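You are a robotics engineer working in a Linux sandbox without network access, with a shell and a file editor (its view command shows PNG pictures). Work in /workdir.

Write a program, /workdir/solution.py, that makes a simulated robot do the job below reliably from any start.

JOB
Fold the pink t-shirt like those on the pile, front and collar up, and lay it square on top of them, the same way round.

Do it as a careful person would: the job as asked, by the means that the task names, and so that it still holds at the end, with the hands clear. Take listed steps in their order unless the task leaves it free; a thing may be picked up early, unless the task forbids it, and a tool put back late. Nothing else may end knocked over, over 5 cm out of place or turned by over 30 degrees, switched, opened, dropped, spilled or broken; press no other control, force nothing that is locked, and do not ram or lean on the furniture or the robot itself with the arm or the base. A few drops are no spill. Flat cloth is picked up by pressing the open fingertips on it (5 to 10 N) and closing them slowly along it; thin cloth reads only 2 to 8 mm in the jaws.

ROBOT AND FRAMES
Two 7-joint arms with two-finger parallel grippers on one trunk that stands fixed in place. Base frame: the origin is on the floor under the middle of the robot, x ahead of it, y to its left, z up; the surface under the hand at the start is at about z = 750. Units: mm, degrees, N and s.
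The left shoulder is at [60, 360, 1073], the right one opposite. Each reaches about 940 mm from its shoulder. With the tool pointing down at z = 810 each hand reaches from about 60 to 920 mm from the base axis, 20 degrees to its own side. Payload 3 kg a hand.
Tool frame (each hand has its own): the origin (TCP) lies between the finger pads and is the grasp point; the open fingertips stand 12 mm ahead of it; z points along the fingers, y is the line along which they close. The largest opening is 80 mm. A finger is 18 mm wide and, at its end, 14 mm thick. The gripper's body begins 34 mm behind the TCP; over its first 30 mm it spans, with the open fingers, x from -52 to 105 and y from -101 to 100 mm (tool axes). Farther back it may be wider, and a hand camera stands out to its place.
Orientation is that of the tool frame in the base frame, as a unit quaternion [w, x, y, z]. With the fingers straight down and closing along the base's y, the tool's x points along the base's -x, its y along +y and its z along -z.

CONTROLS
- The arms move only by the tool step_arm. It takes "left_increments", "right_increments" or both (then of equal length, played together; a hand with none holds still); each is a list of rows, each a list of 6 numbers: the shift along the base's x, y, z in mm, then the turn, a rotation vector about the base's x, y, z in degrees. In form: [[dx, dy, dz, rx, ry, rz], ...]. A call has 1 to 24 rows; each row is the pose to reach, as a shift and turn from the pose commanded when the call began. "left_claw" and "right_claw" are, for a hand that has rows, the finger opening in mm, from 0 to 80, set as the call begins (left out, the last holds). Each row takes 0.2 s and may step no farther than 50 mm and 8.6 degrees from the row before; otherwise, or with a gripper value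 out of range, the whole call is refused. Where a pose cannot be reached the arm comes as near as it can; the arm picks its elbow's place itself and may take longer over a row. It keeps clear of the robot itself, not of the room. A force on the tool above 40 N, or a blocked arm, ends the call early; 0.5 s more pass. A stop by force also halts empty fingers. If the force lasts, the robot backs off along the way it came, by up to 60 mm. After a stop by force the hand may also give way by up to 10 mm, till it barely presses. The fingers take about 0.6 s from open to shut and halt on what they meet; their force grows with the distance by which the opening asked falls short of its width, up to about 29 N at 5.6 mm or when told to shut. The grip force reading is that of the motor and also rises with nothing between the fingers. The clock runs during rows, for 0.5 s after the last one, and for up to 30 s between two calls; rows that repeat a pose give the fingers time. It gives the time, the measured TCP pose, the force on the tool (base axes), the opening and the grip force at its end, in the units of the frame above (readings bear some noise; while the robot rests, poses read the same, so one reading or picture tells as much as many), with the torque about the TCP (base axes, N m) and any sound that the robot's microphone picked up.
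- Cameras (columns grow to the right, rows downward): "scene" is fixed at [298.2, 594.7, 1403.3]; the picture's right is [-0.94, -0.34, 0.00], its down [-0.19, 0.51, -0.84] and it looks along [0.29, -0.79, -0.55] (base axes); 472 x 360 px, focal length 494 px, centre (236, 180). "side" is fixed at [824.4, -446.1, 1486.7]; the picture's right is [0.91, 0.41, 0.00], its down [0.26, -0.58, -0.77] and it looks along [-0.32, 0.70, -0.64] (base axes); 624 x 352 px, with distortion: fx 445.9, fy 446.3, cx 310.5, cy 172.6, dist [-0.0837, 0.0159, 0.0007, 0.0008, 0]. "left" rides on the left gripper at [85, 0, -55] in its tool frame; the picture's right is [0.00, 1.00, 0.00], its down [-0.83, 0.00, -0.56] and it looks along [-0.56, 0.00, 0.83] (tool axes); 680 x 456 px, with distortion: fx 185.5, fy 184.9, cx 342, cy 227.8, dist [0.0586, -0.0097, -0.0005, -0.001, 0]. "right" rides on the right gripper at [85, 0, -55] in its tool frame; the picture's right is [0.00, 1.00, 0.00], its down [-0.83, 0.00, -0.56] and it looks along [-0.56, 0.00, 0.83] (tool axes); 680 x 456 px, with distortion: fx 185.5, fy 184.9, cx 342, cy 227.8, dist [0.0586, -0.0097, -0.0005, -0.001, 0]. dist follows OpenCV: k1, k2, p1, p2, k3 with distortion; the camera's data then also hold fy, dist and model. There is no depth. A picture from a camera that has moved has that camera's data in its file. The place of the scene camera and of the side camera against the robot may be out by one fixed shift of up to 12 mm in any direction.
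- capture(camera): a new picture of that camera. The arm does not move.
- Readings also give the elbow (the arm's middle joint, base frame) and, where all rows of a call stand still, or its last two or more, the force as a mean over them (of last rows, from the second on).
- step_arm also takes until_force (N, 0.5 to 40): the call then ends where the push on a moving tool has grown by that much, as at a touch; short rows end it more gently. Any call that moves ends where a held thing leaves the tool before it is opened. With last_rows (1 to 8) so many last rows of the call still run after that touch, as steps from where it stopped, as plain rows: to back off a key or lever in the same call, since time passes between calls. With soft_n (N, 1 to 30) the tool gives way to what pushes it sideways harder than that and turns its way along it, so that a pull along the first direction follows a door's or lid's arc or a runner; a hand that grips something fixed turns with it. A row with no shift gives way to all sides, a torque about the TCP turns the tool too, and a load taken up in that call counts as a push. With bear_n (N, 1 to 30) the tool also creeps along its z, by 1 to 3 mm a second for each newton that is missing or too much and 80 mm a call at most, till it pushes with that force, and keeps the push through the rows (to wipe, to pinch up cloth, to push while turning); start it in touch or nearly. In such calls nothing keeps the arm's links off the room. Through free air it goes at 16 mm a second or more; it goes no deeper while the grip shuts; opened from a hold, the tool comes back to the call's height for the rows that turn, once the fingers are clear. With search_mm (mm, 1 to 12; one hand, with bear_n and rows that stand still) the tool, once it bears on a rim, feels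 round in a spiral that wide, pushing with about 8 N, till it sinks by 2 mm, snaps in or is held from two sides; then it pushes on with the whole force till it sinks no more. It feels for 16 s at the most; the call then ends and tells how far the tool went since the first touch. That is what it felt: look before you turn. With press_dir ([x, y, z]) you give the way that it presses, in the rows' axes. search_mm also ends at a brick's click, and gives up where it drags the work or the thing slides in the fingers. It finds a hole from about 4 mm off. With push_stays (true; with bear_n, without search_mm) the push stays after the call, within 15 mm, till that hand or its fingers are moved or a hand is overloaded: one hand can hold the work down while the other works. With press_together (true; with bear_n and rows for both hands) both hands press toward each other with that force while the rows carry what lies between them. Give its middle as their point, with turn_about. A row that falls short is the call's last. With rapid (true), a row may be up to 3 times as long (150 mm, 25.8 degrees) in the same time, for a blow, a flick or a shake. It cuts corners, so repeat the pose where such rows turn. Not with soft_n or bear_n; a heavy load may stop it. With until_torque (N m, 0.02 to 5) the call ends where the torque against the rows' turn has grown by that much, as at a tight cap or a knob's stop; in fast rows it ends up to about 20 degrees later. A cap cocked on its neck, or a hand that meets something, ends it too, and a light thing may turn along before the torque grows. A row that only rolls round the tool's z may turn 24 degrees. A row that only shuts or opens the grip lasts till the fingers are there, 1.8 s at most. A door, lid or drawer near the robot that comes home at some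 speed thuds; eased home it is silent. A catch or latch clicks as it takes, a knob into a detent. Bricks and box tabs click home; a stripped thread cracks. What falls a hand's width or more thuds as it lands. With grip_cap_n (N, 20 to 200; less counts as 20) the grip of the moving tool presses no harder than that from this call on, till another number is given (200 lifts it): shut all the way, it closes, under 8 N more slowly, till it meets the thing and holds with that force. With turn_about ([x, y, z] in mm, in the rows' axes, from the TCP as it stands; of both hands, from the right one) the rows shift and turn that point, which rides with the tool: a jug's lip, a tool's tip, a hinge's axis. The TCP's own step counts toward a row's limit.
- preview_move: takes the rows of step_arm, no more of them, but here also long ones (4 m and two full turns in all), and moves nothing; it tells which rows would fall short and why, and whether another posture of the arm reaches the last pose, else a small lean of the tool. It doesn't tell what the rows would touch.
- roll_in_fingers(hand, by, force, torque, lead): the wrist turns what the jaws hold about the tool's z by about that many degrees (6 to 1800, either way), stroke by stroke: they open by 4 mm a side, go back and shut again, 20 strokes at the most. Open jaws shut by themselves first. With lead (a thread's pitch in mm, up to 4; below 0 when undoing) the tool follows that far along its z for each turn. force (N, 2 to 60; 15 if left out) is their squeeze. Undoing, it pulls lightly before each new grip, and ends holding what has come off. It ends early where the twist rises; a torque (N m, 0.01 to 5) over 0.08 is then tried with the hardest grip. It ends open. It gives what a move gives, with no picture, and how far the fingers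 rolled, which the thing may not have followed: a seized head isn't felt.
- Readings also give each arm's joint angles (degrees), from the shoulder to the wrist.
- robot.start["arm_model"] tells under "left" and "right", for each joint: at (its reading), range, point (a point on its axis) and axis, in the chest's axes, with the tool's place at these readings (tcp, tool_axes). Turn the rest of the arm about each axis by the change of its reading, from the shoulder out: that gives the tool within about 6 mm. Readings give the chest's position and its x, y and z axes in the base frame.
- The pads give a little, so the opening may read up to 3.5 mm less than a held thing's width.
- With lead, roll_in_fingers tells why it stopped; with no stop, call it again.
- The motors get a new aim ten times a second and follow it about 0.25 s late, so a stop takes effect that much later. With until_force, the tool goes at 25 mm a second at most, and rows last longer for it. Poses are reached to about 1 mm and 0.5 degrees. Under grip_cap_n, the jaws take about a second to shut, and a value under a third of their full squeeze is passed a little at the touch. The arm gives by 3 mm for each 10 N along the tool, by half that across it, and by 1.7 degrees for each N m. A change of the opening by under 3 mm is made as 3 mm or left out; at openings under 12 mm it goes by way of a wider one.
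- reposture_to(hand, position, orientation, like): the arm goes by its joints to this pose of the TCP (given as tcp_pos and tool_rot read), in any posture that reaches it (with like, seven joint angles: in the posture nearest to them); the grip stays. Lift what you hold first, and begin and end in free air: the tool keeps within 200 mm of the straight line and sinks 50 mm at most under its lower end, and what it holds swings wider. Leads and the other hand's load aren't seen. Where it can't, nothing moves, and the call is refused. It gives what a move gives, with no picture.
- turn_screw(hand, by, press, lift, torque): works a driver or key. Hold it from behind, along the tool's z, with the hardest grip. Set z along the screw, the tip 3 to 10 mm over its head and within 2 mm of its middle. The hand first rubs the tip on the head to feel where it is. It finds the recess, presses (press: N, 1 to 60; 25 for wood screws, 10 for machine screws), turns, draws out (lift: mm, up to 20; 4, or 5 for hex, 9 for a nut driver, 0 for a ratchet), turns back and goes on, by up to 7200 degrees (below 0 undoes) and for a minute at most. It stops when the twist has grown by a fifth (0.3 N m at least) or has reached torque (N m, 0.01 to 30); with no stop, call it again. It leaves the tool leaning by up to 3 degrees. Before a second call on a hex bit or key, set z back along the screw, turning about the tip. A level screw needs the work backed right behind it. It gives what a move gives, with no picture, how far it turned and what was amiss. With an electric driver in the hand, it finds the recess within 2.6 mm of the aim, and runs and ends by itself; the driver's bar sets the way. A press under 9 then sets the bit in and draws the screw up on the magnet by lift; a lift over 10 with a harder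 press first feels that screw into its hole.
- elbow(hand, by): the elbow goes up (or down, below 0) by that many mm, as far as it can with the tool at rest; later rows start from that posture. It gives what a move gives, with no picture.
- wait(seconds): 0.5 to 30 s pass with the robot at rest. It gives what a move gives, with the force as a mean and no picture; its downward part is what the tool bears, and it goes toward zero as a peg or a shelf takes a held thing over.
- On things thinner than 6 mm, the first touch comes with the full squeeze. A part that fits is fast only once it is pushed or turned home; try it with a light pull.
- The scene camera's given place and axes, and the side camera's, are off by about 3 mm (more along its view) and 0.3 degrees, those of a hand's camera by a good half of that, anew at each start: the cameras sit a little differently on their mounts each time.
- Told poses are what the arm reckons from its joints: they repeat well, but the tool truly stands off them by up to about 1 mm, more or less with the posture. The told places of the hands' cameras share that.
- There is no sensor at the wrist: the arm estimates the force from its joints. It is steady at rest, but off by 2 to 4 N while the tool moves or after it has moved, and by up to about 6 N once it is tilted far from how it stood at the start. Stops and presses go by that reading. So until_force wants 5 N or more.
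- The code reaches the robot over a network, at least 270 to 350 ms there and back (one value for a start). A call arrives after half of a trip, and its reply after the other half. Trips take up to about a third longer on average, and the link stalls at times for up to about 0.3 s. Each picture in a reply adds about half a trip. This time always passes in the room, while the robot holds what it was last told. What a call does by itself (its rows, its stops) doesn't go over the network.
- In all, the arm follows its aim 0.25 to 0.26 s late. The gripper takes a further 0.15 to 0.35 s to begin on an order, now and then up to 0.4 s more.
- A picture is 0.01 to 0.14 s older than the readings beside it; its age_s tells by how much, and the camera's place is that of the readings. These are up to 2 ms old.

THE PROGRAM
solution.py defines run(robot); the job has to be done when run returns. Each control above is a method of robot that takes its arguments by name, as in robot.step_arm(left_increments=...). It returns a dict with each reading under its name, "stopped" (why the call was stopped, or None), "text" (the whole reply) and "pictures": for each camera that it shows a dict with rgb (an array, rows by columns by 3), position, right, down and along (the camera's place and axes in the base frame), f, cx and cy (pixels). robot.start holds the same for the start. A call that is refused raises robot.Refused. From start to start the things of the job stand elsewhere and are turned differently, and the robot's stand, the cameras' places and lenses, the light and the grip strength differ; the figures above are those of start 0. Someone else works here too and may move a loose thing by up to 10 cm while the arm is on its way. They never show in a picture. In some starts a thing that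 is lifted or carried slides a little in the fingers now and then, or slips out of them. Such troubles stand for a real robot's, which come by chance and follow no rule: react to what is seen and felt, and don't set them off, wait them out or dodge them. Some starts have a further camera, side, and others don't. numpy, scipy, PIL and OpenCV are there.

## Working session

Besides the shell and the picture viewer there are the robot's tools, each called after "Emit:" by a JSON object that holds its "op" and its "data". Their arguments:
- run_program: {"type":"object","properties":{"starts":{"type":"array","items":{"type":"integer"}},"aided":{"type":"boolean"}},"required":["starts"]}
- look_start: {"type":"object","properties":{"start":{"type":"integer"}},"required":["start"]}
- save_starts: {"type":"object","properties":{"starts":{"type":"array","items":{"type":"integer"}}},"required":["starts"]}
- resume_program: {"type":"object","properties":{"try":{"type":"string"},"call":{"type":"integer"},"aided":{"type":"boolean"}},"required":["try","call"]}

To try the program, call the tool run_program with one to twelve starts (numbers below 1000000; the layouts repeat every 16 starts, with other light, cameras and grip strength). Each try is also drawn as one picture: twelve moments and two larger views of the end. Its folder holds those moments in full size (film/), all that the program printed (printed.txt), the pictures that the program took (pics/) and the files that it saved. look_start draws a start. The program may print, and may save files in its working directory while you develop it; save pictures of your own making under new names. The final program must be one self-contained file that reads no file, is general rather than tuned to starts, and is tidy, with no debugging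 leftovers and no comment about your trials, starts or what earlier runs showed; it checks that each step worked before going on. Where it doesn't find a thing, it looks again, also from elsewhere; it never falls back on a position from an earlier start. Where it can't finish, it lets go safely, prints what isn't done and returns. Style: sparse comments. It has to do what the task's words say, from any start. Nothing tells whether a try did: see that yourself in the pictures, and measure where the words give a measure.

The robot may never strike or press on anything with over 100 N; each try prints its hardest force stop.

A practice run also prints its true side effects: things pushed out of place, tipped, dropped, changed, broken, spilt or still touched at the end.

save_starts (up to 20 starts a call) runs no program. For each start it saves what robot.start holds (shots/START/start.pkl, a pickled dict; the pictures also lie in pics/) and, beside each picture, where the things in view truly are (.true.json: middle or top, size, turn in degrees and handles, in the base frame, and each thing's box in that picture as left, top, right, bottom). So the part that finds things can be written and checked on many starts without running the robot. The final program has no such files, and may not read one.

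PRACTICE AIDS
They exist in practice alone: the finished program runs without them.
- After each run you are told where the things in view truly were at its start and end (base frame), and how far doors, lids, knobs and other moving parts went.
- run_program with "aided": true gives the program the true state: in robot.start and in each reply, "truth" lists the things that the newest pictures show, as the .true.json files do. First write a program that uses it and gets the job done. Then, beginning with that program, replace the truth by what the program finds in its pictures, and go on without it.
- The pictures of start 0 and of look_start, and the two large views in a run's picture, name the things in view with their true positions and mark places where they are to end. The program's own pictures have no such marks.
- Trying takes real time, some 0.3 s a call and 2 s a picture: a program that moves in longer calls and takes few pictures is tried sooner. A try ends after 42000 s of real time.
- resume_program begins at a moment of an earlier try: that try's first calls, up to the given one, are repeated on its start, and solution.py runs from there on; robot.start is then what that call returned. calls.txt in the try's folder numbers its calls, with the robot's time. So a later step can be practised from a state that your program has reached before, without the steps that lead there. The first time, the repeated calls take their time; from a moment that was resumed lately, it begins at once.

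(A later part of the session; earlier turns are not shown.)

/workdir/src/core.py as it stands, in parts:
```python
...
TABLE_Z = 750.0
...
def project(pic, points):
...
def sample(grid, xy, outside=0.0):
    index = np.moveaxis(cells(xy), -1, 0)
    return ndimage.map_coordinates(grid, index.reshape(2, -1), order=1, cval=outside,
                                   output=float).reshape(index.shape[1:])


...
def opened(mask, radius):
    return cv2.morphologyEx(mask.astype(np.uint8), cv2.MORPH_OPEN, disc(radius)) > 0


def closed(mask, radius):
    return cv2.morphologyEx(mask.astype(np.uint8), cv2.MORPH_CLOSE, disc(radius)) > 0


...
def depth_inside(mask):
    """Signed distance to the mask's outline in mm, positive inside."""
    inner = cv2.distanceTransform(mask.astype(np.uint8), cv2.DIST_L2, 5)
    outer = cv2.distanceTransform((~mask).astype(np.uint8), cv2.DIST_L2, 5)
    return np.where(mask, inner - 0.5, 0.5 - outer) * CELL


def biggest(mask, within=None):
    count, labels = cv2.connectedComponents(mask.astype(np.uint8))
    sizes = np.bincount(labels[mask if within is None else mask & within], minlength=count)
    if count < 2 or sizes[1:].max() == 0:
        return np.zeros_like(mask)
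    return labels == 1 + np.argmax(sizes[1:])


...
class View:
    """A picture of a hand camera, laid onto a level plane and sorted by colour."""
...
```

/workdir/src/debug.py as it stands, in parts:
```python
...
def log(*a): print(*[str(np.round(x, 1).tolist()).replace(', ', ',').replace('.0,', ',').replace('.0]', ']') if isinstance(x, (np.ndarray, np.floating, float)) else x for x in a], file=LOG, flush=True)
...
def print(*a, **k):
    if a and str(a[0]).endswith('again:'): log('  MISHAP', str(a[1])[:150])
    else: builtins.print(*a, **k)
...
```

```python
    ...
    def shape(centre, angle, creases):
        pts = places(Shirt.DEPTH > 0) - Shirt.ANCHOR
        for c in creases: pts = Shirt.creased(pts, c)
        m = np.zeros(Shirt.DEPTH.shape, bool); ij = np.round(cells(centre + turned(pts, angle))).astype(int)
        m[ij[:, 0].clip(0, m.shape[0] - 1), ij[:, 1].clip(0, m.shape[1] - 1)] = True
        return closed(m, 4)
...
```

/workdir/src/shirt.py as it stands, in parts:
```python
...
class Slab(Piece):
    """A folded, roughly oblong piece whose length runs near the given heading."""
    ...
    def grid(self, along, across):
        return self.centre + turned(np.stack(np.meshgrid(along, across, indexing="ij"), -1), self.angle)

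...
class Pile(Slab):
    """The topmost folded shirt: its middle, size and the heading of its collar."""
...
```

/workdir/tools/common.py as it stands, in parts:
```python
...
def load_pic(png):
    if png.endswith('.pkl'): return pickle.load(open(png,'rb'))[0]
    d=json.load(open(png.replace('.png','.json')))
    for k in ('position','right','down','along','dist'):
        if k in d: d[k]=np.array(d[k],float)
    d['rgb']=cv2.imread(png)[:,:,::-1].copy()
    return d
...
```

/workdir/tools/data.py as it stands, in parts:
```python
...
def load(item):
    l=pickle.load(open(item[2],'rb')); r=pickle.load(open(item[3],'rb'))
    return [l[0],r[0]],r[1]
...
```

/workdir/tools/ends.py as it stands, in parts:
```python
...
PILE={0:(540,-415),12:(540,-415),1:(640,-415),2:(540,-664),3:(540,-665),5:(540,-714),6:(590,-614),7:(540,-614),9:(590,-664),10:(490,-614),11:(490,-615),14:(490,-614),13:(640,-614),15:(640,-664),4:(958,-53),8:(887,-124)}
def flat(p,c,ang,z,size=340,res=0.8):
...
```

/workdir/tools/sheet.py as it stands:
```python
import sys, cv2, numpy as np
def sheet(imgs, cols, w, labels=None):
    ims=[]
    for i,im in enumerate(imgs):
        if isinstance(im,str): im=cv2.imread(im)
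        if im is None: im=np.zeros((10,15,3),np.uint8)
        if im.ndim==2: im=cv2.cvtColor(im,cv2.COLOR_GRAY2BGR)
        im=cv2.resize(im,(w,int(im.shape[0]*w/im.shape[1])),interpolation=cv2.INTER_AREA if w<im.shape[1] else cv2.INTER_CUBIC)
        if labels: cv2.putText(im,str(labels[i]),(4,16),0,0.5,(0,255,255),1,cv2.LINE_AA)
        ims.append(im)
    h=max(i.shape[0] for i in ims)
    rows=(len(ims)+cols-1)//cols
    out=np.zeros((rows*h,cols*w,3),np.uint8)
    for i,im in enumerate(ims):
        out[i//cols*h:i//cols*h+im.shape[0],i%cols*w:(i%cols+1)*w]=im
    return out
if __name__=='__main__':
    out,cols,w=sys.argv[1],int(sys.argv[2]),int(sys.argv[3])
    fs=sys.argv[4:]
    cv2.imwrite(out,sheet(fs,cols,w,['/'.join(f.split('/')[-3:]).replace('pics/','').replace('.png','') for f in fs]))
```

```bash
cd /workdir; for s in 228 232 244 248 260 264 276 280 292 296 308 312; do echo "== $s"; awk '/^#/{for(i=1;i<=NF;i++) if($i ~ /^t=/) t=$i} /MISHAP|FLAWS|laid|crest|collar|hidden|furrows/{printf "%s%s;", t, $0} /stack/{if(p!="stack") printf " [%s stack]", t; p="stack"} /fold_side/{if(p!="fs") printf " [%s fold]", t; p="fs"} /lay_by_hem/{if(p!="lh") printf " [%s hem]", t; p="lh"} /take_lowest/{if(p!="tl") printf " [%s chain]", t; p="tl"} /stretch_and/{p="sl"}' runs/031_start$s/log.txt | sed 's/t=//g; s/  */ /g'; echo; done
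```

```text
== 228
 [17.3 chain]77.3 laid sleeves; [84.4 hem] [107.2 fold] [149.2 stack]191.3 furrows 15.0;191.3 crest 83.0;191.3 hidden 15.3;191.3 collar 2.0;191.3 FLAWS ['it is not smooth'];191.3 MISHAP it is not smooth; [250.3 chain]328.0 MISHAP the cloth slipped out; [335.2 chain]352.3 MISHAP the cloth slipped out; [375.7 chain]457.6 MISHAP the cloth slipped out; [464.6 chain]
== 232
 [20.1 chain]83.0 laid corners; [96.2 chain]159.4 laid sleeves; [169.6 hem] [190.8 fold] [241.8 stack]282.5 furrows 10.2;282.5 crest 92.0;282.5 hidden 1.3;282.5 collar -8.0;282.5 FLAWS ['it is not smooth'];282.5 MISHAP it is not smooth; [341.1 chain]413.9 laid sleeves; [424.1 hem]
== 244
 [22.6 chain]82.8 laid sleeves; [90.8 hem] [112.0 fold] [181.0 stack]222.8 furrows 10.7;222.8 crest 89.0;222.8 hidden -9.2;222.8 collar -22.0;222.8 FLAWS ['it is not smooth'];222.8 MISHAP it is not smooth; [280.3 chain] [376.7 chain]425.8 MISHAP the cloth slipped out; [432.1 chain]449.3 MISHAP the cloth slipped out; [476.1 chain]
== 248
 [18.1 chain] [76.6 chain]144.7 laid sleeves; [153.3 hem] [194.7 fold] [235.6 stack]279.3 furrows 6.5;279.3 crest 86.0;279.3 hidden -0.9;279.3 collar 0.0;279.3 FLAWS [];
== 260
 [22.2 chain]83.2 laid diagonal;106.1 laid sleeves; [114.0 hem] [133.7 fold]166.0 MISHAP an arm fell short; [185.9 chain]252.1 laid diagonal;276.2 laid sleeves; [283.6 hem] [328.4 fold] [390.4 stack]432.1 furrows 11.1;432.1 crest 86.0;432.1 hidden 9.4;432.1 collar -28.0;432.1 FLAWS ['its collar is not in the middle'];432.1 MISHAP its collar is not in the middle; [487.9 chain]
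== 264
 [17.4 chain] [66.7 chain]133.0 laid sleeves; [143.2 hem] [180.4 fold] [225.3 stack]267.2 furrows 11.2;267.2 crest 104.0;267.2 hidden 4.8;267.2 collar -24.0;267.2 FLAWS ['it is not smooth', 'its collar is not in the middle'];267.2 MISHAP it is not smooth and its collar is not in the middle;305.9 MISHAP an arm fell short;311.7 MISHAP an arm fell short;316.7 MISHAP an arm fell short;323.8 MISHAP an arm fell short;
== 276
 [17.6 chain]72.8 laid diagonal; [84.0 hem]120.6 laid corners; [132.0 hem] [175.3 fold] [228.3 stack]274.1 furrows 16.5;274.1 crest 80.0;274.1 hidden 19.9;274.1 collar 28.0;274.1 FLAWS ['it is not square on the pile', 'it is not smooth', 'its collar is not in the middle'];274.1 MISHAP it is not square on the pile and it is not smooth and its collar is not in the middle; [335.2 chain]394.1 laid diagonal; [409.8 chain]470.2 laid diagonal;
== 280
 [20.5 chain]81.9 laid diagonal;105.6 laid sleeves; [112.5 hem] [134.1 fold] [193.6 stack]234.8 furrows 8.3;234.8 crest 110.0;234.8 hidden 2.8;234.8 collar -12.0;234.8 FLAWS ['it is not smooth'];234.8 MISHAP it is not smooth; [289.9 chain]353.9 laid corners;377.3 laid sleeves; [389.8 chain]453.8 laid corners;
== 292
 [17.0 chain]73.4 laid sleeves; [79.1 hem] [103.5 fold] [149.8 stack]191.9 furrows 11.3;191.9 crest 80.0;191.9 hidden -3.5;191.9 collar -8.0;191.9 FLAWS [];
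== 296
 [22.2 chain]87.8 laid corners;112.5 laid sleeves; [122.6 hem] [145.0 fold] [206.2 stack]247.5 furrows 14.3;247.5 crest 98.0;247.5 hidden 3.4;247.5 collar 0.0;247.5 FLAWS ['it is not smooth'];247.5 MISHAP it is not smooth; [305.5 chain]413.1 laid diagonal;434.9 laid sleeves; [443.0 hem]
== 308
 [21.9 chain]87.8 laid diagonal;111.9 laid sleeves; [118.8 hem] [139.9 fold] [202.8 stack]246.3 furrows 6.2;246.3 crest 83.0;246.3 hidden -7.6;246.3 collar -18.0;246.3 FLAWS ['it is not square on the pile'];246.3 MISHAP it is not square on the pile; [307.9 chain]367.1 laid sleeves; [375.7 hem] [396.9 fold] [453.4 stack]498.1 furrows 5.5;498.1 crest 80.0;498.1 hidden -2.8;498.1 collar 10.0;498.1 FLAWS [];
== 312
 [20.7 chain]79.2 MISHAP the cloth slipped out; [86.4 chain]135.1 laid sleeves; [153.8 chain]211.2 laid sleeves; [221.4 hem] [262.6 fold] [311.6 stack]353.3 furrows 6.6;353.3 crest 89.0;353.3 hidden 3.1;353.3 collar 0.0;353.3 FLAWS [];
```

```bash
cd /workdir; cat tools/before.py; cat tools/ends.py; cat tools/story.py; grep -h -B12 FLAWS runs/031_start{228,232,244}/log.txt | cut -c1-220
```

```text
# before.py RUN start:call ... : the looks that lead up to an inspection
import sys; sys.path.insert(0,'/workdir/tools')
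from story import *
ims=[];names=[]; N=7
for a in sys.argv[1:]:
    run,r=a.split('/'); s,n=r.split(':'); C=captures(run,s)
    pairs=[c for i,c in enumerate(C) if i and C[i-1][0]==c[0]-1 and c[0]<int(n)][-(N-1):]
    keep=pairs+[c for c in C if c[0]==int(n)]
    ims+=[flat(load_pic(f),560 if i<N-2 else 340,2 if i<N-2 else 1.3,757 if i<N-1 else 800) for i,(_,_,f) in enumerate(keep)]; names+=['%s #%d %ds'%(s,n,t) for n,t,f in keep]
cv2.imwrite('/workdir/v/a.png',sheet(ims,N,257,names))
# ends.py RUN starts: final inspection pictures, flattened, with the true pile outline and a 25 mm band
import sys; sys.path.insert(0,'/workdir/tools')
from common import *; from sheet import sheet
PILE={0:(540,-415),12:(540,-415),1:(640,-415),2:(540,-664),3:(540,-665),5:(540,-714),6:(590,-614),7:(540,-614),9:(590,-664),10:(490,-614),11:(490,-615),14:(490,-614),13:(640,-614),15:(640,-664),4:(958,-53),8:(887,-124)}
def flat(p,c,ang,z,size=340,res=0.8):
    a=np.array([np.cos(np.radians(ang)),np.sin(np.radians(ang))]); n=np.array([-a[1],a[0]])
    U,V=np.meshgrid(np.arange(size/2,-size/2,-res),np.arange(size/2,-size/2,-res),indexing='ij')
    P=np.array(c)+U[...,None]*a+V[...,None]*n
    u,v=project(p,np.dstack([P,np.full(U.shape,z)]))
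    im=cv2.remap(p['rgb'],u.astype('f4'),v.astype('f4'),cv2.INTER_CUBIC)[:,:,::-1].copy()
    im=np.clip(im*(170/np.percentile(im,85)),0,255).astype(np.uint8)
    m=im.shape[0]/2
    for g,col in((0,(255,255,255)),(25,(0,255,255))):
        cv2.rectangle(im,(int(m-(94.5+g)/res),int(m-(114.5+g)/res)),(int(m+(94.5+g)/res),int(m+(114.5+g)/res)),col,1)
    return im
if __name__=='__main__':
    run=sys.argv[1]; ims=[];names=[]
    for a in sys.argv[2:]:
        s,k,*c=a.split(':') if ':' in a else (a,'-1')
        fs=sorted(glob.glob('/workdir/runs/%s_start%s/pics/*.png'%(run,s)))
        f=fs[int(k)] if k.startswith('-') else [x for x in fs if x.split('/')[-1].startswith('%03d'%int(k))][0]
        L=int(s)%16
        ims.append(flat(load_pic(f),[float(x) for x in c] or PILE[L],46 if L in(4,8) else 1,800)); names.append(s+' '+f.split('/')[-1][:-4])
    cv2.imwrite('/workdir/v/a.png',sheet(ims,4 if len(ims)>6 else 3,425,names))
# story.py RUN start [from to]: every right-hand look flattened (with the left one where it is missing)
import sys; sys.path.insert(0,'/workdir/tools'); sys.path.insert(0,'/workdir/src')
from common import *; from sheet import sheet
import core
def flat(p,size=760,res=2.4,z=757):
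    v=core.View(p); m=core.biggest(core.opened(v.pink&~v.wood,8)); P=core.places(m)
    c=np.round((P.min(0)+P.max(0))/2,-1) if len(P)>500 else p['position'][:2]
    x0,x1,y0,y1=c[0]-size/2,c[0]+size/2,c[1]-size/2,c[1]+size/2
    im=ortho(p,z,x0,x1,y0,y1,res)[:,:,::-1].copy()
    im=np.clip(im*(150/max(np.percentile(im,85),1)),0,255).astype(np.uint8)
    px=lambda q:(int((y1-q[1])/res),int((x1-q[0])/res))
    for x in range(int(x0//200+1)*200,int(x1),200): cv2.putText(im,str(x),(0,px((x,0))[1]+4),0,0.35,(255,255,255),1)
    for y in range(int(y0//200+1)*200,int(y1),200): cv2.putText(im,str(y),(px((0,y))[0]-12,im.shape[0]-3),0,0.35,(255,255,255),1)
    return im
def captures(run,s):
    d='/workdir/runs/%s_start%s/'%(run,s)
    if glob.glob(d+'cap*.pkl'):
        T={int(l.split()[0]):float(l.split()[1]) for l in open(d+'calls.txt') if l[0].isdigit()}
        return [(n,T.get(n,0),f) for f in sorted(glob.glob(d+'cap*.pkl')) for n in [int(f.split('/cap')[-1][:3])]]
    calls=[l.split() for l in open(d+'calls.txt') if 'capture' in l]
    fs=[f for f in sorted(glob.glob(d+'pics/*.png')) if not f.split('/')[-1].startswith('000')]
    return [(int(c[0]),float(c[1]),f) for c,f in zip(calls,fs)]
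if __name__=='__main__':
    run,s=sys.argv[1:3]; lo,hi=(float(x) for x in (sys.argv[3:5] or (0,1e4)))
    C=captures(run,s); keep=[c for i,c in enumerate(C) if lo<=c[1]<=hi and not(i+1<len(C) and C[i+1][0]==c[0]+1)]
    cv2.imwrite('/workdir/v/a.png',sheet([flat(load_pic(f)) for _,_,f in keep],6,300,['#%d %ds %s'%(n,t,f.split('/')[-1][:5]) for n,t,f in keep]))
#73 view_from_above<flaws t=188.0 +2.4 7r 2s l [773,163,1092] f[-1,2,0] g80.0 j3=1 
#74 cap left [[784,260,801],[873,195,808],[714,176,810],[761,150,804]] neck [800,232,799] open 0.26 top 834.0
#75 flaws<finish t=189.5 +1.5 1r 1s l [771,204,1004] f[-4,1,2] g80.0 j3=0 
#76 cap left [[784,260,801],[873,195,808],[714,176,810],[761,150,804]] neck [800,232,799] open 0.26 top 834.0
#77 flaws<finish t=191.3 +1.8 1r 1s l [758,111,1002] f[0,2,-2] g80.0 j3=2 
#78 cap left [[784,260,801],[873,195,808],[714,176,810],[761,150,804]] neck [800,232,799] open 0.26 top 834.0
  SLAB [743.1,151] angle 52.4 LxW 217.3 184.9 over 6.0 fill 95.5
  furrows 15.0
  crest 83.0
  hidden 15.3
  collar 2.0
  front True
  FLAWS ['it is not smooth']
--
#107 view_from_above<flaws t=279.2 +2.4 7r 2s l [733,52,1092] f[0,0,-3] g80.0 j3=119 
#108 cap left [[782,129,806],[864,67,796],[703,60,810],[762,8,811]] neck [804,108,795] open 0.26 top 837.0
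#109 flaws<finish t=280.8 +1.6 1r 1s l [747,80,1004] f[-1,0,1] g80.0 j3=121 
#110 cap left [[782,129,806],[864,67,796],[703,60,810],[762,8,811]] neck [804,108,795] open 0.26 top 837.0
#111 flaws<finish t=282.5 +1.7 1r 1s l [710,1,1002] f[-1,-1,-1] g80.0 j3=121 
#112 cap left [[782,129,806],[864,67,796],[703,60,810],[762,8,811]] neck [804,108,795] open 0.26 top 837.0
  SLAB [744.5,33] angle 52.3 LxW 218.5 182.6 over 9.1 fill 93.9
  furrows 10.2
  crest 92.0
  hidden 1.3
  collar -8.0
  front True
  FLAWS ['it is not smooth']
--
#83 view_from_above<flaws t=219.7 +2.3 7r 1s l [771,154,1092] f[1,0,-1] g80.1 j3=-5 
#84 cap left [[799,228,803],[845,167,802],[747,196,814],[812,119,802]] neck [864,211,789] open 0.26 top 836.0
#85 flaws<finish t=221.2 +1.5 1r 1s l [779,192,1005] f[0,-1,1] g80.1 j3=-5 
#86 cap left [[799,228,803],[845,167,802],[747,196,814],[812,119,802]] neck [864,211,789] open 0.26 top 836.0
#87 flaws<finish t=222.8 +1.6 1r 1s l [755,101,1002] f[0,-1,0] g80.1 j3=-4 
#88 cap left [[799,228,803],[845,167,802],[747,196,814],[812,119,802]] neck [864,211,789] open 0.26 top 836.0
  SLAB [767.9,142.5] angle 42.7 LxW 229.9 178.7 over 8.9 fill 92.0
  furrows 10.7
  crest 89.0
  hidden -9.2
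  collar -22.0
  front True
  FLAWS ['it is not smooth']
```

```bash
cd /workdir; cat > tools/insp.py <<'E'
# insp.py RUN starts: inspection pictures of a debug run, flattened about the pile estimate
import sys,re; sys.path.insert(0,'/workdir/tools')
from ends import *
run=sys.argv[1]; ims=[];names=[]
for s in sys.argv[2:]:
    d='/workdir/runs/%s_start%s/'%(run,s); L=open(d+'log.txt').read().split('\n'); pile=None; caps=[]; vals={}
    for l in L:
        m=re.match(r'  PILE \[(.*),(.*)\] angle (\S+)',l)
        if m: pile=[float(x) for x in m.groups()]
        m=re.match(r'#(\d+) cap (\w+).*top (\S+)',l)
        if m: caps.append(m.groups())
        m=re.match(r'  (crest|collar|hidden|furrows) (\S+)',l)
        if m: vals[m.group(1)]=float(m.group(2))
        if 'FLAWS' in l:
            n,h,top=caps[-3]
            ims.append(flat(load_pic(d+'cap%03d_%s.pkl'%(int(n),h)),pile[:2],pile[2],804))
            names.append('%s#%s %s top%d cr%d f%d h%d c%d'%(s,n,'OK' if '[]' in l else 'rej',float(top)-792,vals['crest']-40,vals['furrows'],vals['hidden'],vals['collar']))
cv2.imwrite('/workdir/v/a.png',sheet(ims,5,380,names))
E
python tools/insp.py 031 228 232 244 248 260 264 276 280 292 296 308 312
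```

```text
(no output)
```

View /workdir/v/a.png

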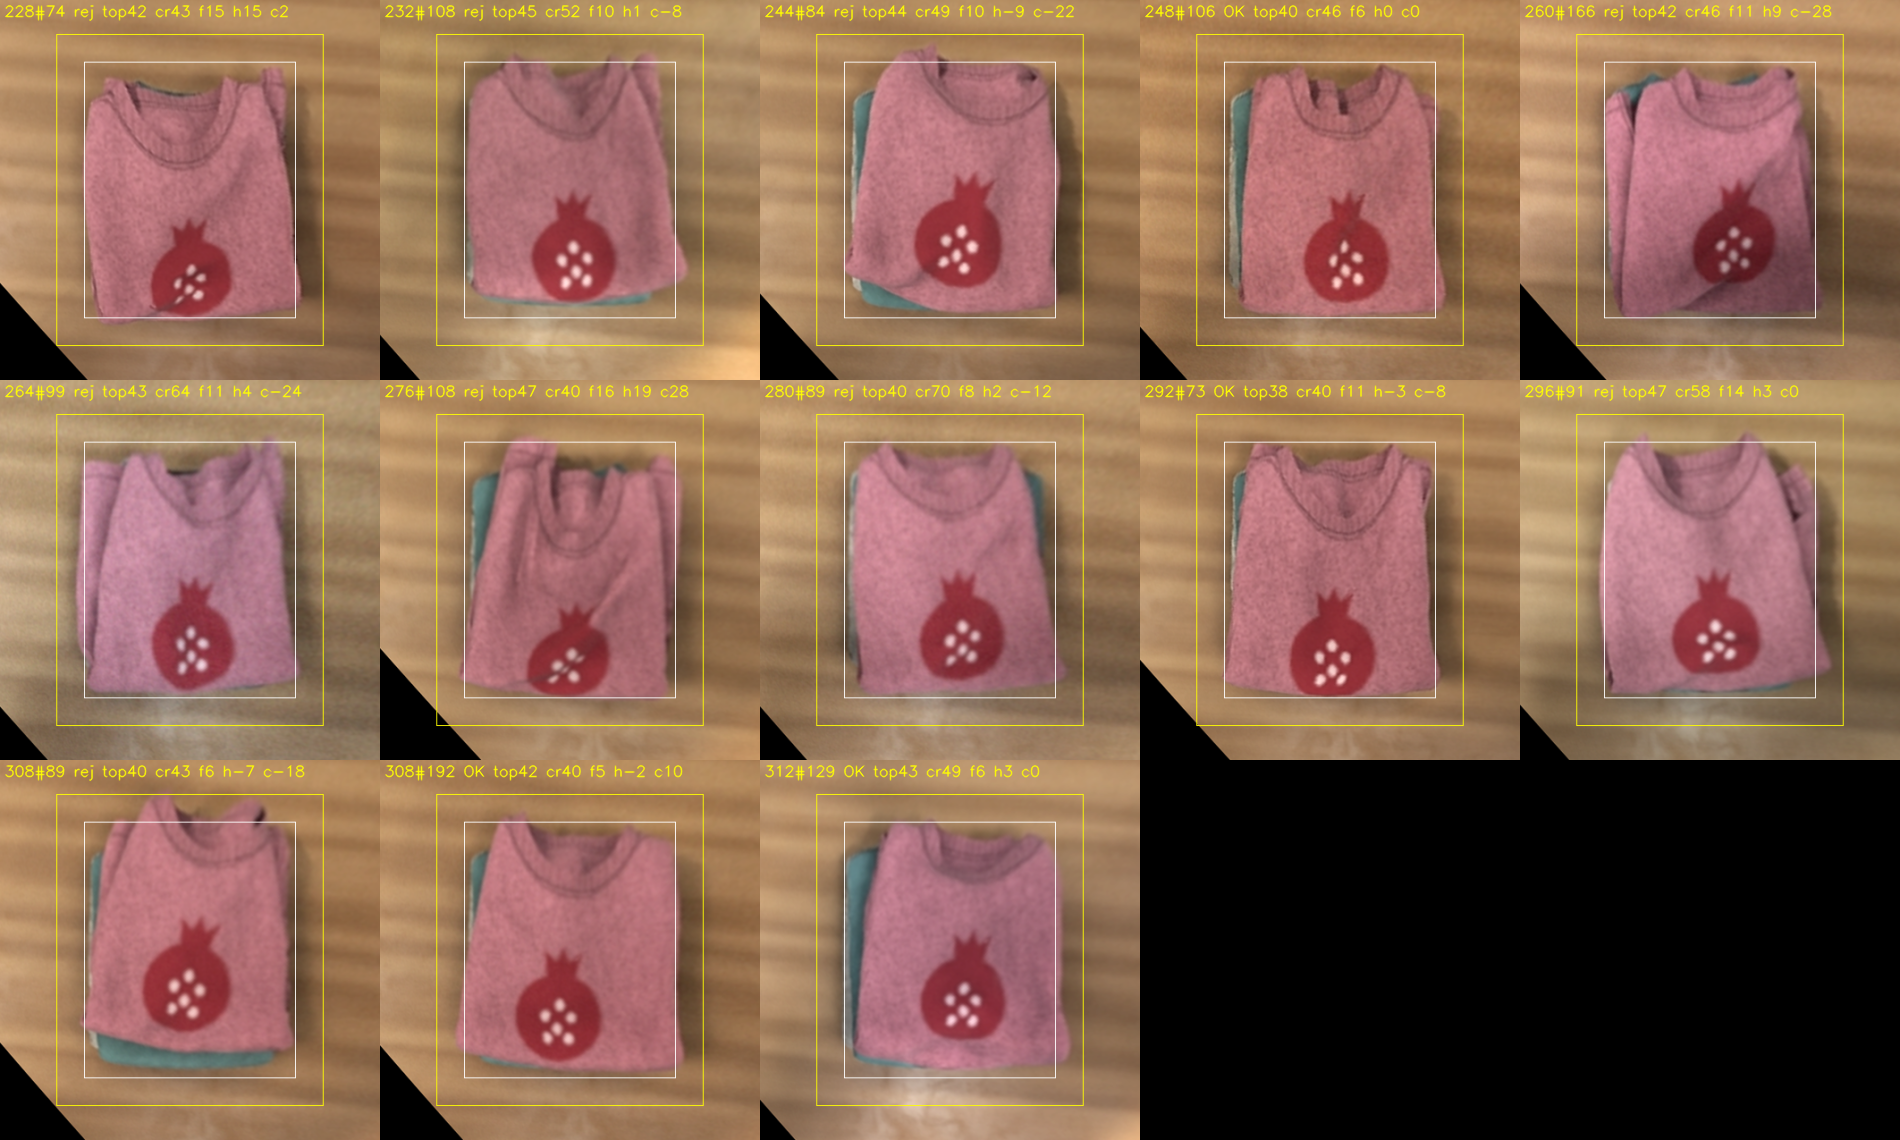

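```bash
cd /workdir; cat tools/finals.py; cat tools/shares.py; ls tools; ls runs | sed 's/_start.*//' | sort | uniq -c | tail -14
```

```text
# finals.py: cache (name, pile, view picture, stereo pair) of every inspection
import sys,re,os; sys.path.insert(0,'/workdir/tools')
from story import captures, load_pic, glob, pickle
exec(''.join(open('/workdir/src/%s.py'%n).read() for n in('core','shirt','job')))
out=[]
for d in sorted(glob.glob('/workdir/runs/02[0135-9]_*')+glob.glob('/workdir/runs/03*')):
    run,s=d.split('/')[-1].split('_start'); C=captures(run,s); pile=None
    for i,(n,t,f) in enumerate(C):
        if i+1<len(C) and C[i+1][0]==n+1 or i and C[i-1][0]==n-1: continue
        p=load_pic(f)
        if abs(p['position'][2]-1140)>70: continue
        q=None
        try: q=Pile.seen_in(View(p,32))
        except Mishap: pass
        if q: pile=q; continue
        if pile is None: continue
        v=View(p,54)
        if area(v.pink&pile.mask)>2e4 and area(v.printed&grown(pile.mask,10))>500 and t>120 and not(out and out[-1]['d']==d and t-out[-1]['t']<30):
            two=[load_pic(c[2]) for c in C[i+1:i+3] if c[1]-t<6]
            out.append(dict(name='%s/%s:%d'%(run,s,n),d=d,t=t,pile={k:v for k,v in pile.__dict__.items()},pic=p,pair=two))
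pickle.dump(out,open('/workdir/v/finals.pkl','wb')); print([o['name'] for o in out])
import sys,pickle; sys.path.insert(0,'/workdir/tools')
from ends import flat, sheet
exec(''.join(open('/workdir/src/%s.py'%n).read() for n in('core','shirt','job')))
ims=[];names=[]
for o in pickle.load(open('/workdir/v/finals.pkl','rb')):
    pile=Pile.__new__(Pile); pile.__dict__=o['pile']; v=View(o['pic'],54)
    m=biggest(closed(opened(v.pink&~v.wood,3),4),pile.mask); p=Slab(m,pile.angle)
    pr=biggest(closed(v.printed&m,8)); P=turned(places(pr)-p.centre,-p.angle)
    w=np.ptp(np.percentile(P[:,1],[.5,99.5])); r=depth_inside(pr).max()
    sh=cv2.GaussianBlur(np.log(v.rgb[...,0]+4.0),(0,0),0.7); inner=depth_inside(pr)>5
    lev=np.median(sh[inner]); flat_=np.where(inner,np.minimum(sh,lev),lev).astype(np.float32)
    bh=cv2.morphologyEx(flat_,cv2.MORPH_BLACKHAT,disc(10))
    print(o['name'],'fur %.2f col %3d crest %3s | print w %d r %d area %d bh %.2f'%(p.furrows(v),p.collar_offset(v),int(p.crest(o['pair'])-40) if len(o['pair'])==2 else '',w,r,area(pr),np.percentile(bh[inner],97)),'size',(p.size-pile.size).round(),'fill %.2f over %d'%(p.fill,p.overhang))
    ims.append(flat(o['pic'],pile.centre,pile.angle,804,290,1.3)); names.append(o['name'])
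cv2.imwrite('/workdir/v/a.png',sheet(ims,9,200,names))
after.py
before.py
bias.py
caps.py
choices.py
clear.py
common.py
crest.py
crest2.py
data.py
decide.py
dry.py
ends.py
finals.py
fit_test.py
hemf.py
insp.py
margins.py
mc.py
meet.py
model.py
pa.py
packets.py
pick.py
piletrack.py
profile.py
pt.py
raw.py
reflaw.py
replay.py
rows.py
seq.py
shares.py
sheet.py
slips.py
stacks.py
stackstat.py
stereo.py
story.py
strip.py
top.py
topz.py
trail.py
tri.py
walls.py
why.py
      4 018
     10 019
     12 020
     12 021
     12 022
     12 023
      9 024
     12 025
     12 026
      9 027
     12 028
     12 029
     12 030
     12 031
```

```bash
cd /workdir; cat tools/crest2.py; cat > tools/crest3.py <<'E'
# stereo pairs of all debug inspections with the true top
import sys,re,os,pickle,glob; sys.path.insert(0,'/workdir/tools')
exec(''.join(open('/workdir/src/%s.py'%n).read() for n in('core','shirt','job')))
out=[]
for o in pickle.load(open('/workdir/v/finals.pkl','rb')):
    n=int(o['name'].split(':')[1]); f=glob.glob(o['d']+'/cap%03d_*.pkl'%n)
    if not f or len(o['pair'])<2: continue
    sh=pickle.load(open(f[0],'rb'))[1]; o['top']=sh['top_z']-792; out.append(o)
pickle.dump(out,open('/workdir/v/tops.pkl','wb'))
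print([(o['name'],o['top']) for o in out])
E
python tools/finals.py; python tools/crest3.py
```

```text
import sys; sys.path.insert(0,'/workdir/tools')
from crest import *
def relief2(pics, zone, heights):
    greys = [np.log(pic["rgb"].sum(axis=2, dtype=np.float32) + 12.0) for pic in pics]
    scores = []
    for height in heights:
        points = np.dstack([zone, np.full(zone.shape[:2], TABLE_Z + height)])
        agreement = 1.0
        for pic, grey in zip(pics, greys):
            flat = cv2.remap(grey, *project(pic, points), cv2.INTER_LINEAR)
            grain = cv2.GaussianBlur(flat, (0, 0), 1.0) - cv2.GaussianBlur(flat, (0, 0), 4.0)
            agreement = agreement * grain / np.sqrt(cv2.GaussianBlur(grain * grain, (0, 0), 4.0) + 1e-5)
        scores.append(cv2.GaussianBlur(agreement, (0, 0), 6.0))
    return heights[np.argmax(scores, axis=0)], np.max(scores,axis=0)
for name,P,caps in trips(sys.argv[1]):
    v=View(caps[0][0],54); s=Slab(biggest(closed(opened(v.pink,3),4)),P[2])
    zone=s.grid(*[np.arange(-half, half, 1.5) for half in s.size / 2 - 10])
    H,S=relief2([c[0] for c in caps[1:]],zone,np.arange(20.,140,3)); ins=sample(depth_inside(s.mask),zone)>12
    lower=np.arange(len(zone))[:,None]<0.6*len(zone)
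    print(name,'true',caps[0][1]['top_z']-750,'fur %.2f'%s.furrows(v),'LxW',s.size.round(),'S',np.percentile(S[ins],[10,50]).round(2),[np.percentile(H[ins&m],98) for m in (H<116,(H<116)&lower,S>0.35,S>0.5)], 'bad %.2f'%np.mean(H[ins]>=116))
['020/144:80', '020/145:102', '020/146:70', '020/149:109', '020/150:81', '020/151:85', '020/152:88', '020/156:95', '020/157:55', '020/159:79', '021/160:82', '021/161:111', '021/162:86', '021/165:75', '021/166:72', '021/168:83', '021/169:84', '021/173:79', '021/175:67', '023/176:76', '023/178:80', '023/179:96', '023/181:102', '023/183:65', '023/186:66', '023/187:120', '023/189:87', '023/190:99', '023/191:57', '025/192:71', '025/193:169', '025/194:86', '025/195:76', '025/196:91', '025/197:77', '025/198:67', '025/199:59', '025/200:160', '025/201:119', '025/202:60', '025/203:67', '028/204:103', '028/205:80', '028/206:105', '028/207:80', '028/208:77', '028/208:159', '028/209:72', '028/209:158', '028/210:112', '028/210:198', '028/211:77', '028/211:161', '028/212:167', '028/213:77', '028/214:61', '028/215:58', '031/228:74', '031/232:108', '031/244:84', '031/248:106', '031/260:166', '031/264:99', '031/276:108', '031/280:89', '031/292:73', '031/296:91', '031/308:89', '031/308:192', '031/312:129']
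[('020/144:80', 64.0), ('020/145:102', 66.0), ('020/146:70', 57.0), ('020/149:109', 66.0), ('020/150:81', 47.0), ('020/151:85', 43.0), ('020/152:88', 63.0), ('020/156:95', 48.0), ('020/157:55', 44.0), ('020/159:79', 59.0), ('021/160:82', 69.0), ('021/161:111', 59.0), ('021/162:86', 55.0), ('021/165:75', 78.0), ('021/166:72', 48.0), ('021/168:83', 59.0), ('021/169:84', 51.0), ('021/173:79', 54.0), ('021/175:67', 49.0), ('023/176:76', 45.0), ('023/178:80', 43.0), ('023/179:96', 39.0), ('023/181:102', 40.0), ('023/183:65', 37.0), ('023/186:66', 40.0), ('023/187:120', 39.0), ('023/189:87', 45.0), ('023/190:99', 45.0), ('023/191:57', 44.0), ('031/228:74', 42.0), ('031/232:108', 45.0), ('031/244:84', 44.0), ('031/248:106', 40.0), ('031/260:166', 42.0), ('031/264:99', 43.0), ('031/276:108', 47.0), ('031/280:89', 40.0), ('031/292:73', 38.0), ('031/296:91', 47.0), ('031/308:89', 40.0), ('031/308:192', 42.0), ('031/312:129', 43.0)]
```

```bash
cd /workdir; cat > tools/crest4.py <<'E'
import sys,pickle; sys.path.insert(0,'/workdir/tools')
exec(''.join(open('/workdir/src/%s.py'%n).read() for n in('core','shirt','job')))
from sheet import sheet
def vol(pics, zone, heights, blur):
    greys = [np.log(pic["rgb"].sum(axis=2, dtype=np.float32) + 12.0) for pic in pics]
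    scores = []
    for height in heights:
        points = np.dstack([zone, np.full(zone.shape[:2], TABLE_Z + height)])
        agreement = 1.0
        for pic, grey in zip(pics, greys):
            flat = cv2.remap(grey, *project(pic, points), cv2.INTER_LINEAR)
            grain = cv2.GaussianBlur(flat, (0, 0), 1.0) - cv2.GaussianBlur(flat, (0, 0), 4.0)
            agreement = agreement * grain / np.sqrt(cv2.GaussianBlur(grain * grain, (0, 0), 4.0) + 1e-5)
        scores.append(cv2.GaussianBlur(agreement, (0, 0), blur))
    return np.array(scores)
R=[];ims=[];names=[]
for o in pickle.load(open('/workdir/v/tops.pkl','rb')):
    pile=Pile.__new__(Pile); pile.__dict__=o['pile']; v=View(o['pic'],54)
    m=biggest(closed(opened(v.pink&~v.wood,3),4),pile.mask); p=Slab(m,pile.angle)
    along, across = p.size / 2 - 10
    zone = p.grid(np.arange(-along, 25.0, 1.5), np.arange(-across, across, 1.5)); hs=np.arange(20.,140,3); ins=sample(depth_inside(m),zone)>12
    row=[o['top']]
    for blur in(6,9):
        V=vol(o['pair'],zone,hs,blur); H=hs[V.argmax(0)]-40; S=V.max(0)
        pc=lambda k,q: np.percentile(H[ins&k],q) if (ins&k).any() else 0
        row+=[pc(H<76,98),pc(H<76,92),pc(S>0.3,98),pc(S>0.4,98),pc(S>np.percentile(S[ins],30),98)]
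        if blur==6: ims.append(cv2.applyColorMap(np.clip(H*3,0,255).astype(np.uint8),cv2.COLORMAP_JET)[::-1,::-1]); names.append('%s %d'%(o['name'][4:],o['top']))
    R.append(row); print(o['name'].ljust(12),np.round(row).astype(int),np.percentile(S[ins],[10,50]).round(2))
R=np.array(R); print(np.median(R-R[:,:1],0),(R-R[:,:1]).std(0).round(1))
cv2.imwrite('/workdir/v/a.png',sheet(ims,9,200,names))
E
python tools/crest4.py
```

```text
020/144:80   [64 64 58 67 64 61 64 58 64 61 58] [0.46 0.6 ]
020/145:102  [66 67 58 65 58 46 64 58 58 46 43] [0.31 0.56]
020/146:70   [57 64 55 67 67 67 58 52 58 58 58] [0.47 0.59]
020/149:109  [66 64 58 94 97 97 64 58 97 97 97] [0.29 0.55]
020/150:81   [47 49 43 49 49 49 46 40 46 46 43] [0.58 0.7 ]
020/151:85   [43 46 43 73 70 46 43 40 43 43 43] [0.56 0.68]
020/152:88   [63 58 46 55 52 43 55 46 52 49 40] [0.48 0.69]
020/156:95   [48 49 46 66 67 72 46 46 49 49 49] [0.53 0.66]
020/157:55   [44 43 40 46 46 43 43 40 43 43 40] [0.51 0.66]
020/159:79   [59 55 52 82 82 82 52 49 52 52 52] [0.53 0.64]
021/160:82   [69 58 52 61 58 55 55 52 55 55 52] [0.4  0.59]
021/161:111  [59 61 58 61 61 61 61 58 61 61 58] [0.45 0.59]
021/162:86   [55 52 43 55 55 55 52 43 52 52 52] [0.59 0.69]
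021/165:75   [78 61 58 76 76 61 58 58 58 58 58] [0.34 0.58]
021/166:72   [48 46 43 46 46 46 46 40 46 46 43] [0.62 0.7 ]
021/168:83   [59 64 57 76 76 76 61 52 61 61 58] [0.48 0.61]
021/169:84   [51 52 49 52 52 52 52 46 52 52 52] [0.53 0.64]
021/173:79   [54 64 46 67 67 67 49 43 49 49 49] [0.57 0.65]
021/175:67   [49 46 40 46 46 46 46 40 46 46 46] [0.54 0.68]
023/176:76   [45 40 34 40 40 40 40 34 40 40 40] [0.63 0.74]
023/178:80   [43 49 43 49 49 46 46 40 46 46 46] [0.61 0.69]
023/179:96   [39 40 40 79 79 40 40 37 40 40 40] [0.61 0.71]
023/181:102  [40 40 37 40 40 40 40 37 40 40 40] [0.63 0.72]
023/183:65   [37 34 34 34 34 34 34 34 34 34 34] [0.67 0.77]
023/186:66   [40 37 31 37 37 37 34 31 34 34 34] [0.63 0.74]
023/187:120  [39 37 34 40 40 37 37 31 37 37 34] [0.65 0.75]
023/189:87   [45 46 40 46 46 43 46 40 46 43 43] [0.59 0.71]
023/190:99   [45 43 40 43 43 43 43 40 43 43 43] [0.56 0.64]
023/191:57   [44 40 34 40 40 34 40 31 40 40 31] [0.61 0.72]
031/228:74   [42 43 37 43 43 40 40 34 40 40 37] [0.58 0.71]
031/232:108  [45 52 37 61 61 58 43 37 43 43 43] [0.62 0.72]
031/244:84   [44 49 46 49 49 49 46 46 46 46 46] [0.59 0.7 ]
031/248:106  [40 46 37 46 46 46 40 37 40 40 37] [0.59 0.69]
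031/260:166  [42 46 40 49 46 43 40 40 40 40 40] [0.51 0.63]
031/264:99   [43 64 52 64 64 64 58 43 58 55 52] [0.54 0.69]
031/276:108  [47 40 37 40 40 40 37 34 37 37 37] [0.61 0.7 ]
031/280:89   [40 70 58 94 94 82 70 61 91 91 64] [0.46 0.65]
031/292:73   [38 40 37 40 40 40 37 37 37 37 37] [0.67 0.75]
031/296:91   [47 58 43 67 67 49 49 40 49 49 40] [0.57 0.74]
031/308:89   [40 43 40 43 43 40 40 40 40 40 40] [0.61 0.72]
031/308:192  [42 40 37 46 46 40 40 37 40 40 37] [0.57 0.7 ]
031/312:129  [43 49 40 91 91 55 43 40 79 79 40] [0.56 0.7 ]
[ 0.   1.  -4.5  2.   2.   0.5 -2.  -5.5 -1.  -2.  -3. ] [ 0.   7.5  6.4 14.5 14.8 12.4  7.   6.4 12.1 12.5  9.4]
```

View /workdir/v/a.png

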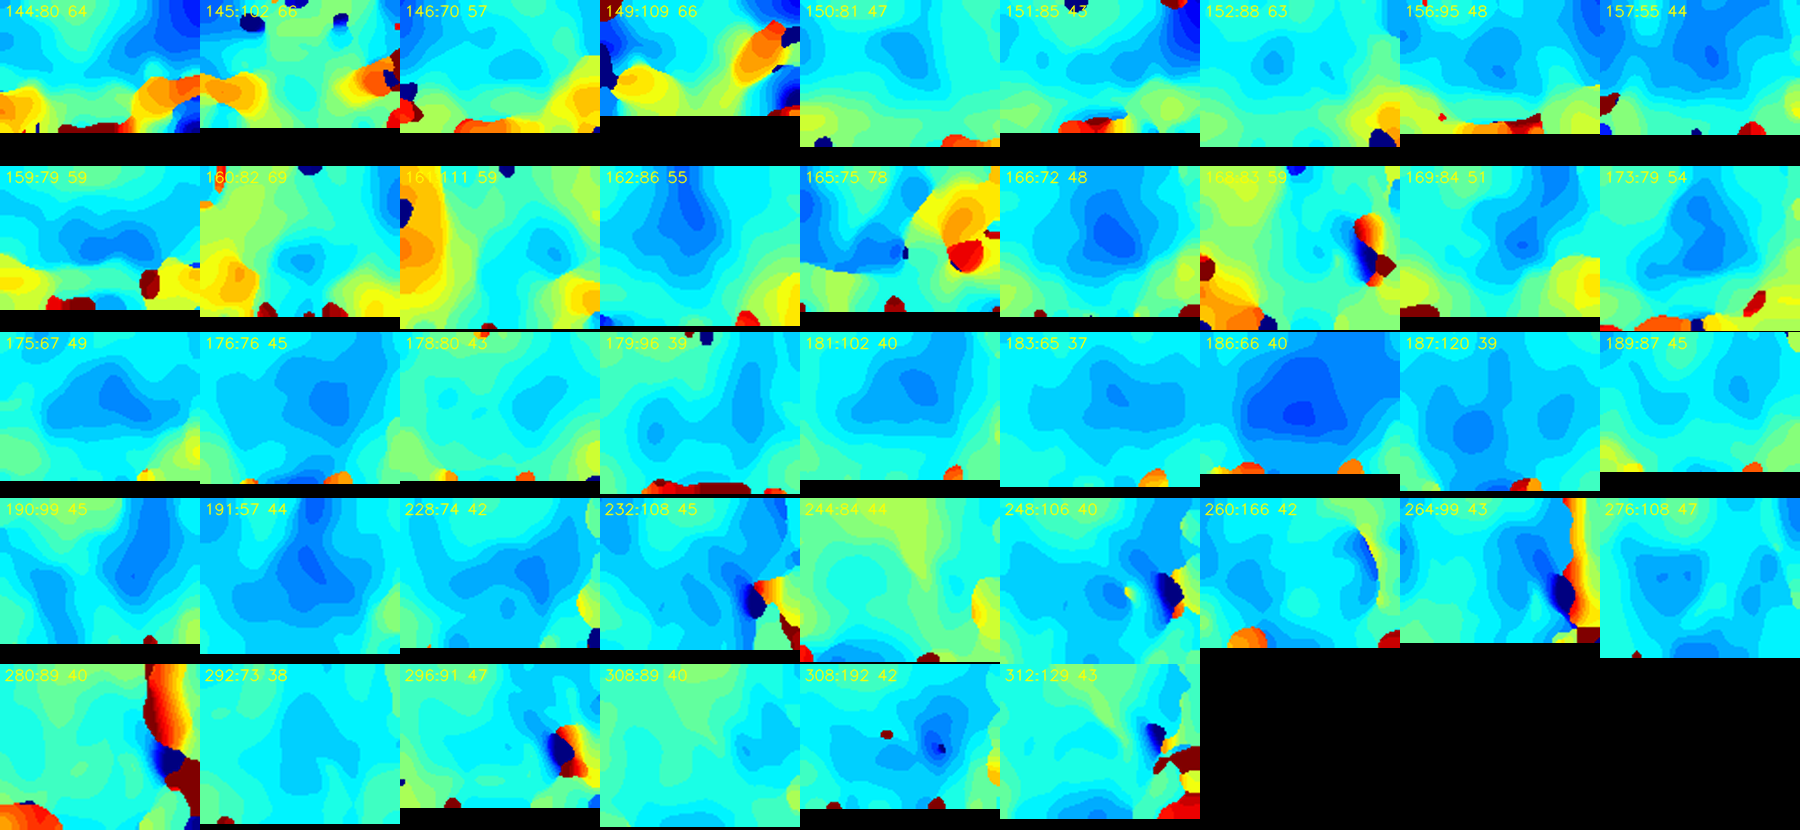

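```bash
cd /workdir; python - <<'E'
s=open('tools/crest4.py').read()
a=s.index("    for blur in(6,9):"); b=s.index("    R.append(row)")
s=s[:a]+'''    V=vol(o['pair'],zone,hs,6); H=hs[V.argmax(0)]-40; S=V.max(0)
    pc=lambda k,q: np.percentile(H[ins&k],q) if (ins&k).any() else 0
    row+=[pc(H<76,98)]
    for win,jump in((3,10),(3,13)):
      rough=ndimage.morphological_gradient(H,size=win)>jump
      for g in(6,10,14):
        row+=[pc(~ndimage.binary_dilation(rough,iterations=g)&(H<76),98)]
    ims.append(np.zeros((9,9,3),np.uint8)); names.append('')
'''+s[b:]
open('tools/crest5.py','w').write(s)
E
python tools/crest5.py
```

```text
020/144:80   [64 64 61 58 40 61 58 40] [0.47 0.63]
020/145:102  [66 67 58 55 49 58 55 52] [0.34 0.59]
020/146:70   [57 64 58 58 58 58 58 58] [0.48 0.62]
020/149:109  [66 64 64 61 52 64 61 58] [0.34 0.57]
020/150:81   [47 49 46 46 43 46 46 43] [0.55 0.73]
020/151:85   [43 46 43 43 43 43 43 43] [0.55 0.71]
020/152:88   [63 58 49 49 46 49 49 46] [0.49 0.71]
020/156:95   [48 49 49 49 49 49 49 49] [0.52 0.68]
020/157:55   [44 43 43 43 43 43 43 43] [0.5  0.68]
020/159:79   [59 55 55 52 46 55 52 46] [0.53 0.68]
021/160:82   [69 58 58 55 55 58 58 55] [0.41 0.61]
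021/161:111  [59 61 61 61 61 61 61 61] [0.48 0.63]
021/162:86   [55 52 52 52 52 52 52 52] [0.58 0.72]
021/165:75   [78 61 61 61 58 61 61 58] [0.36 0.61]
021/166:72   [48 46 46 46 46 46 46 46] [0.58 0.74]
021/168:83   [59 64 61 61 55 61 61 55] [0.47 0.63]
021/169:84   [51 52 52 52 52 52 52 52] [0.52 0.67]
021/173:79   [54 64 49 49 46 49 49 46] [0.56 0.69]
021/175:67   [49 46 46 46 46 46 46 46] [0.54 0.7 ]
023/176:76   [45 40 40 40 40 40 40 40] [0.6  0.76]
023/178:80   [43 49 43 43 43 43 43 43] [0.57 0.73]
023/179:96   [39 40 40 40 40 40 40 40] [0.57 0.75]
023/181:102  [40 40 40 40 40 40 40 40] [0.58 0.75]
023/183:65   [37 34 34 34 34 34 34 34] [0.63 0.79]
023/186:66   [40 37 34 34 31 34 34 31] [0.59 0.77]
023/187:120  [39 37 37 37 37 37 37 37] [0.6  0.77]
023/189:87   [45 46 43 43 43 43 43 43] [0.58 0.72]
023/190:99   [45 43 43 43 43 43 43 43] [0.55 0.69]
023/191:57   [44 40 37 37 37 40 40 40] [0.6  0.74]
031/228:74   [42 43 40 37 37 40 37 37] [0.55 0.74]
031/232:108  [45 52 37 37 37 37 37 37] [0.6  0.75]
031/244:84   [44 49 46 46 46 46 46 46] [0.54 0.72]
031/248:106  [40 46 40 40 40 40 40 40] [0.57 0.71]
031/260:166  [42 46 43 43 43 43 43 43] [0.47 0.65]
031/264:99   [43 64 52 40 40 52 43 40] [0.52 0.71]
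031/276:108  [47 40 40 40 40 40 40 40] [0.57 0.72]
031/280:89   [40 70 67 43 43 67 58 43] [0.49 0.7 ]
031/292:73   [38 40 40 40 40 40 40 40] [0.62 0.77]
031/296:91   [47 58 43 43 40 43 43 40] [0.58 0.75]
031/308:89   [40 43 43 43 43 43 43 43] [0.56 0.72]
031/308:192  [42 40 37 37 37 40 37 37] [0.55 0.71]
031/312:129  [43 49 43 43 43 43 43 43] [0.55 0.71]
[ 0.  1. -2. -2. -3. -2. -2. -3.] [0.  7.5 6.4 4.7 6.5 6.4 5.5 6.2]
```

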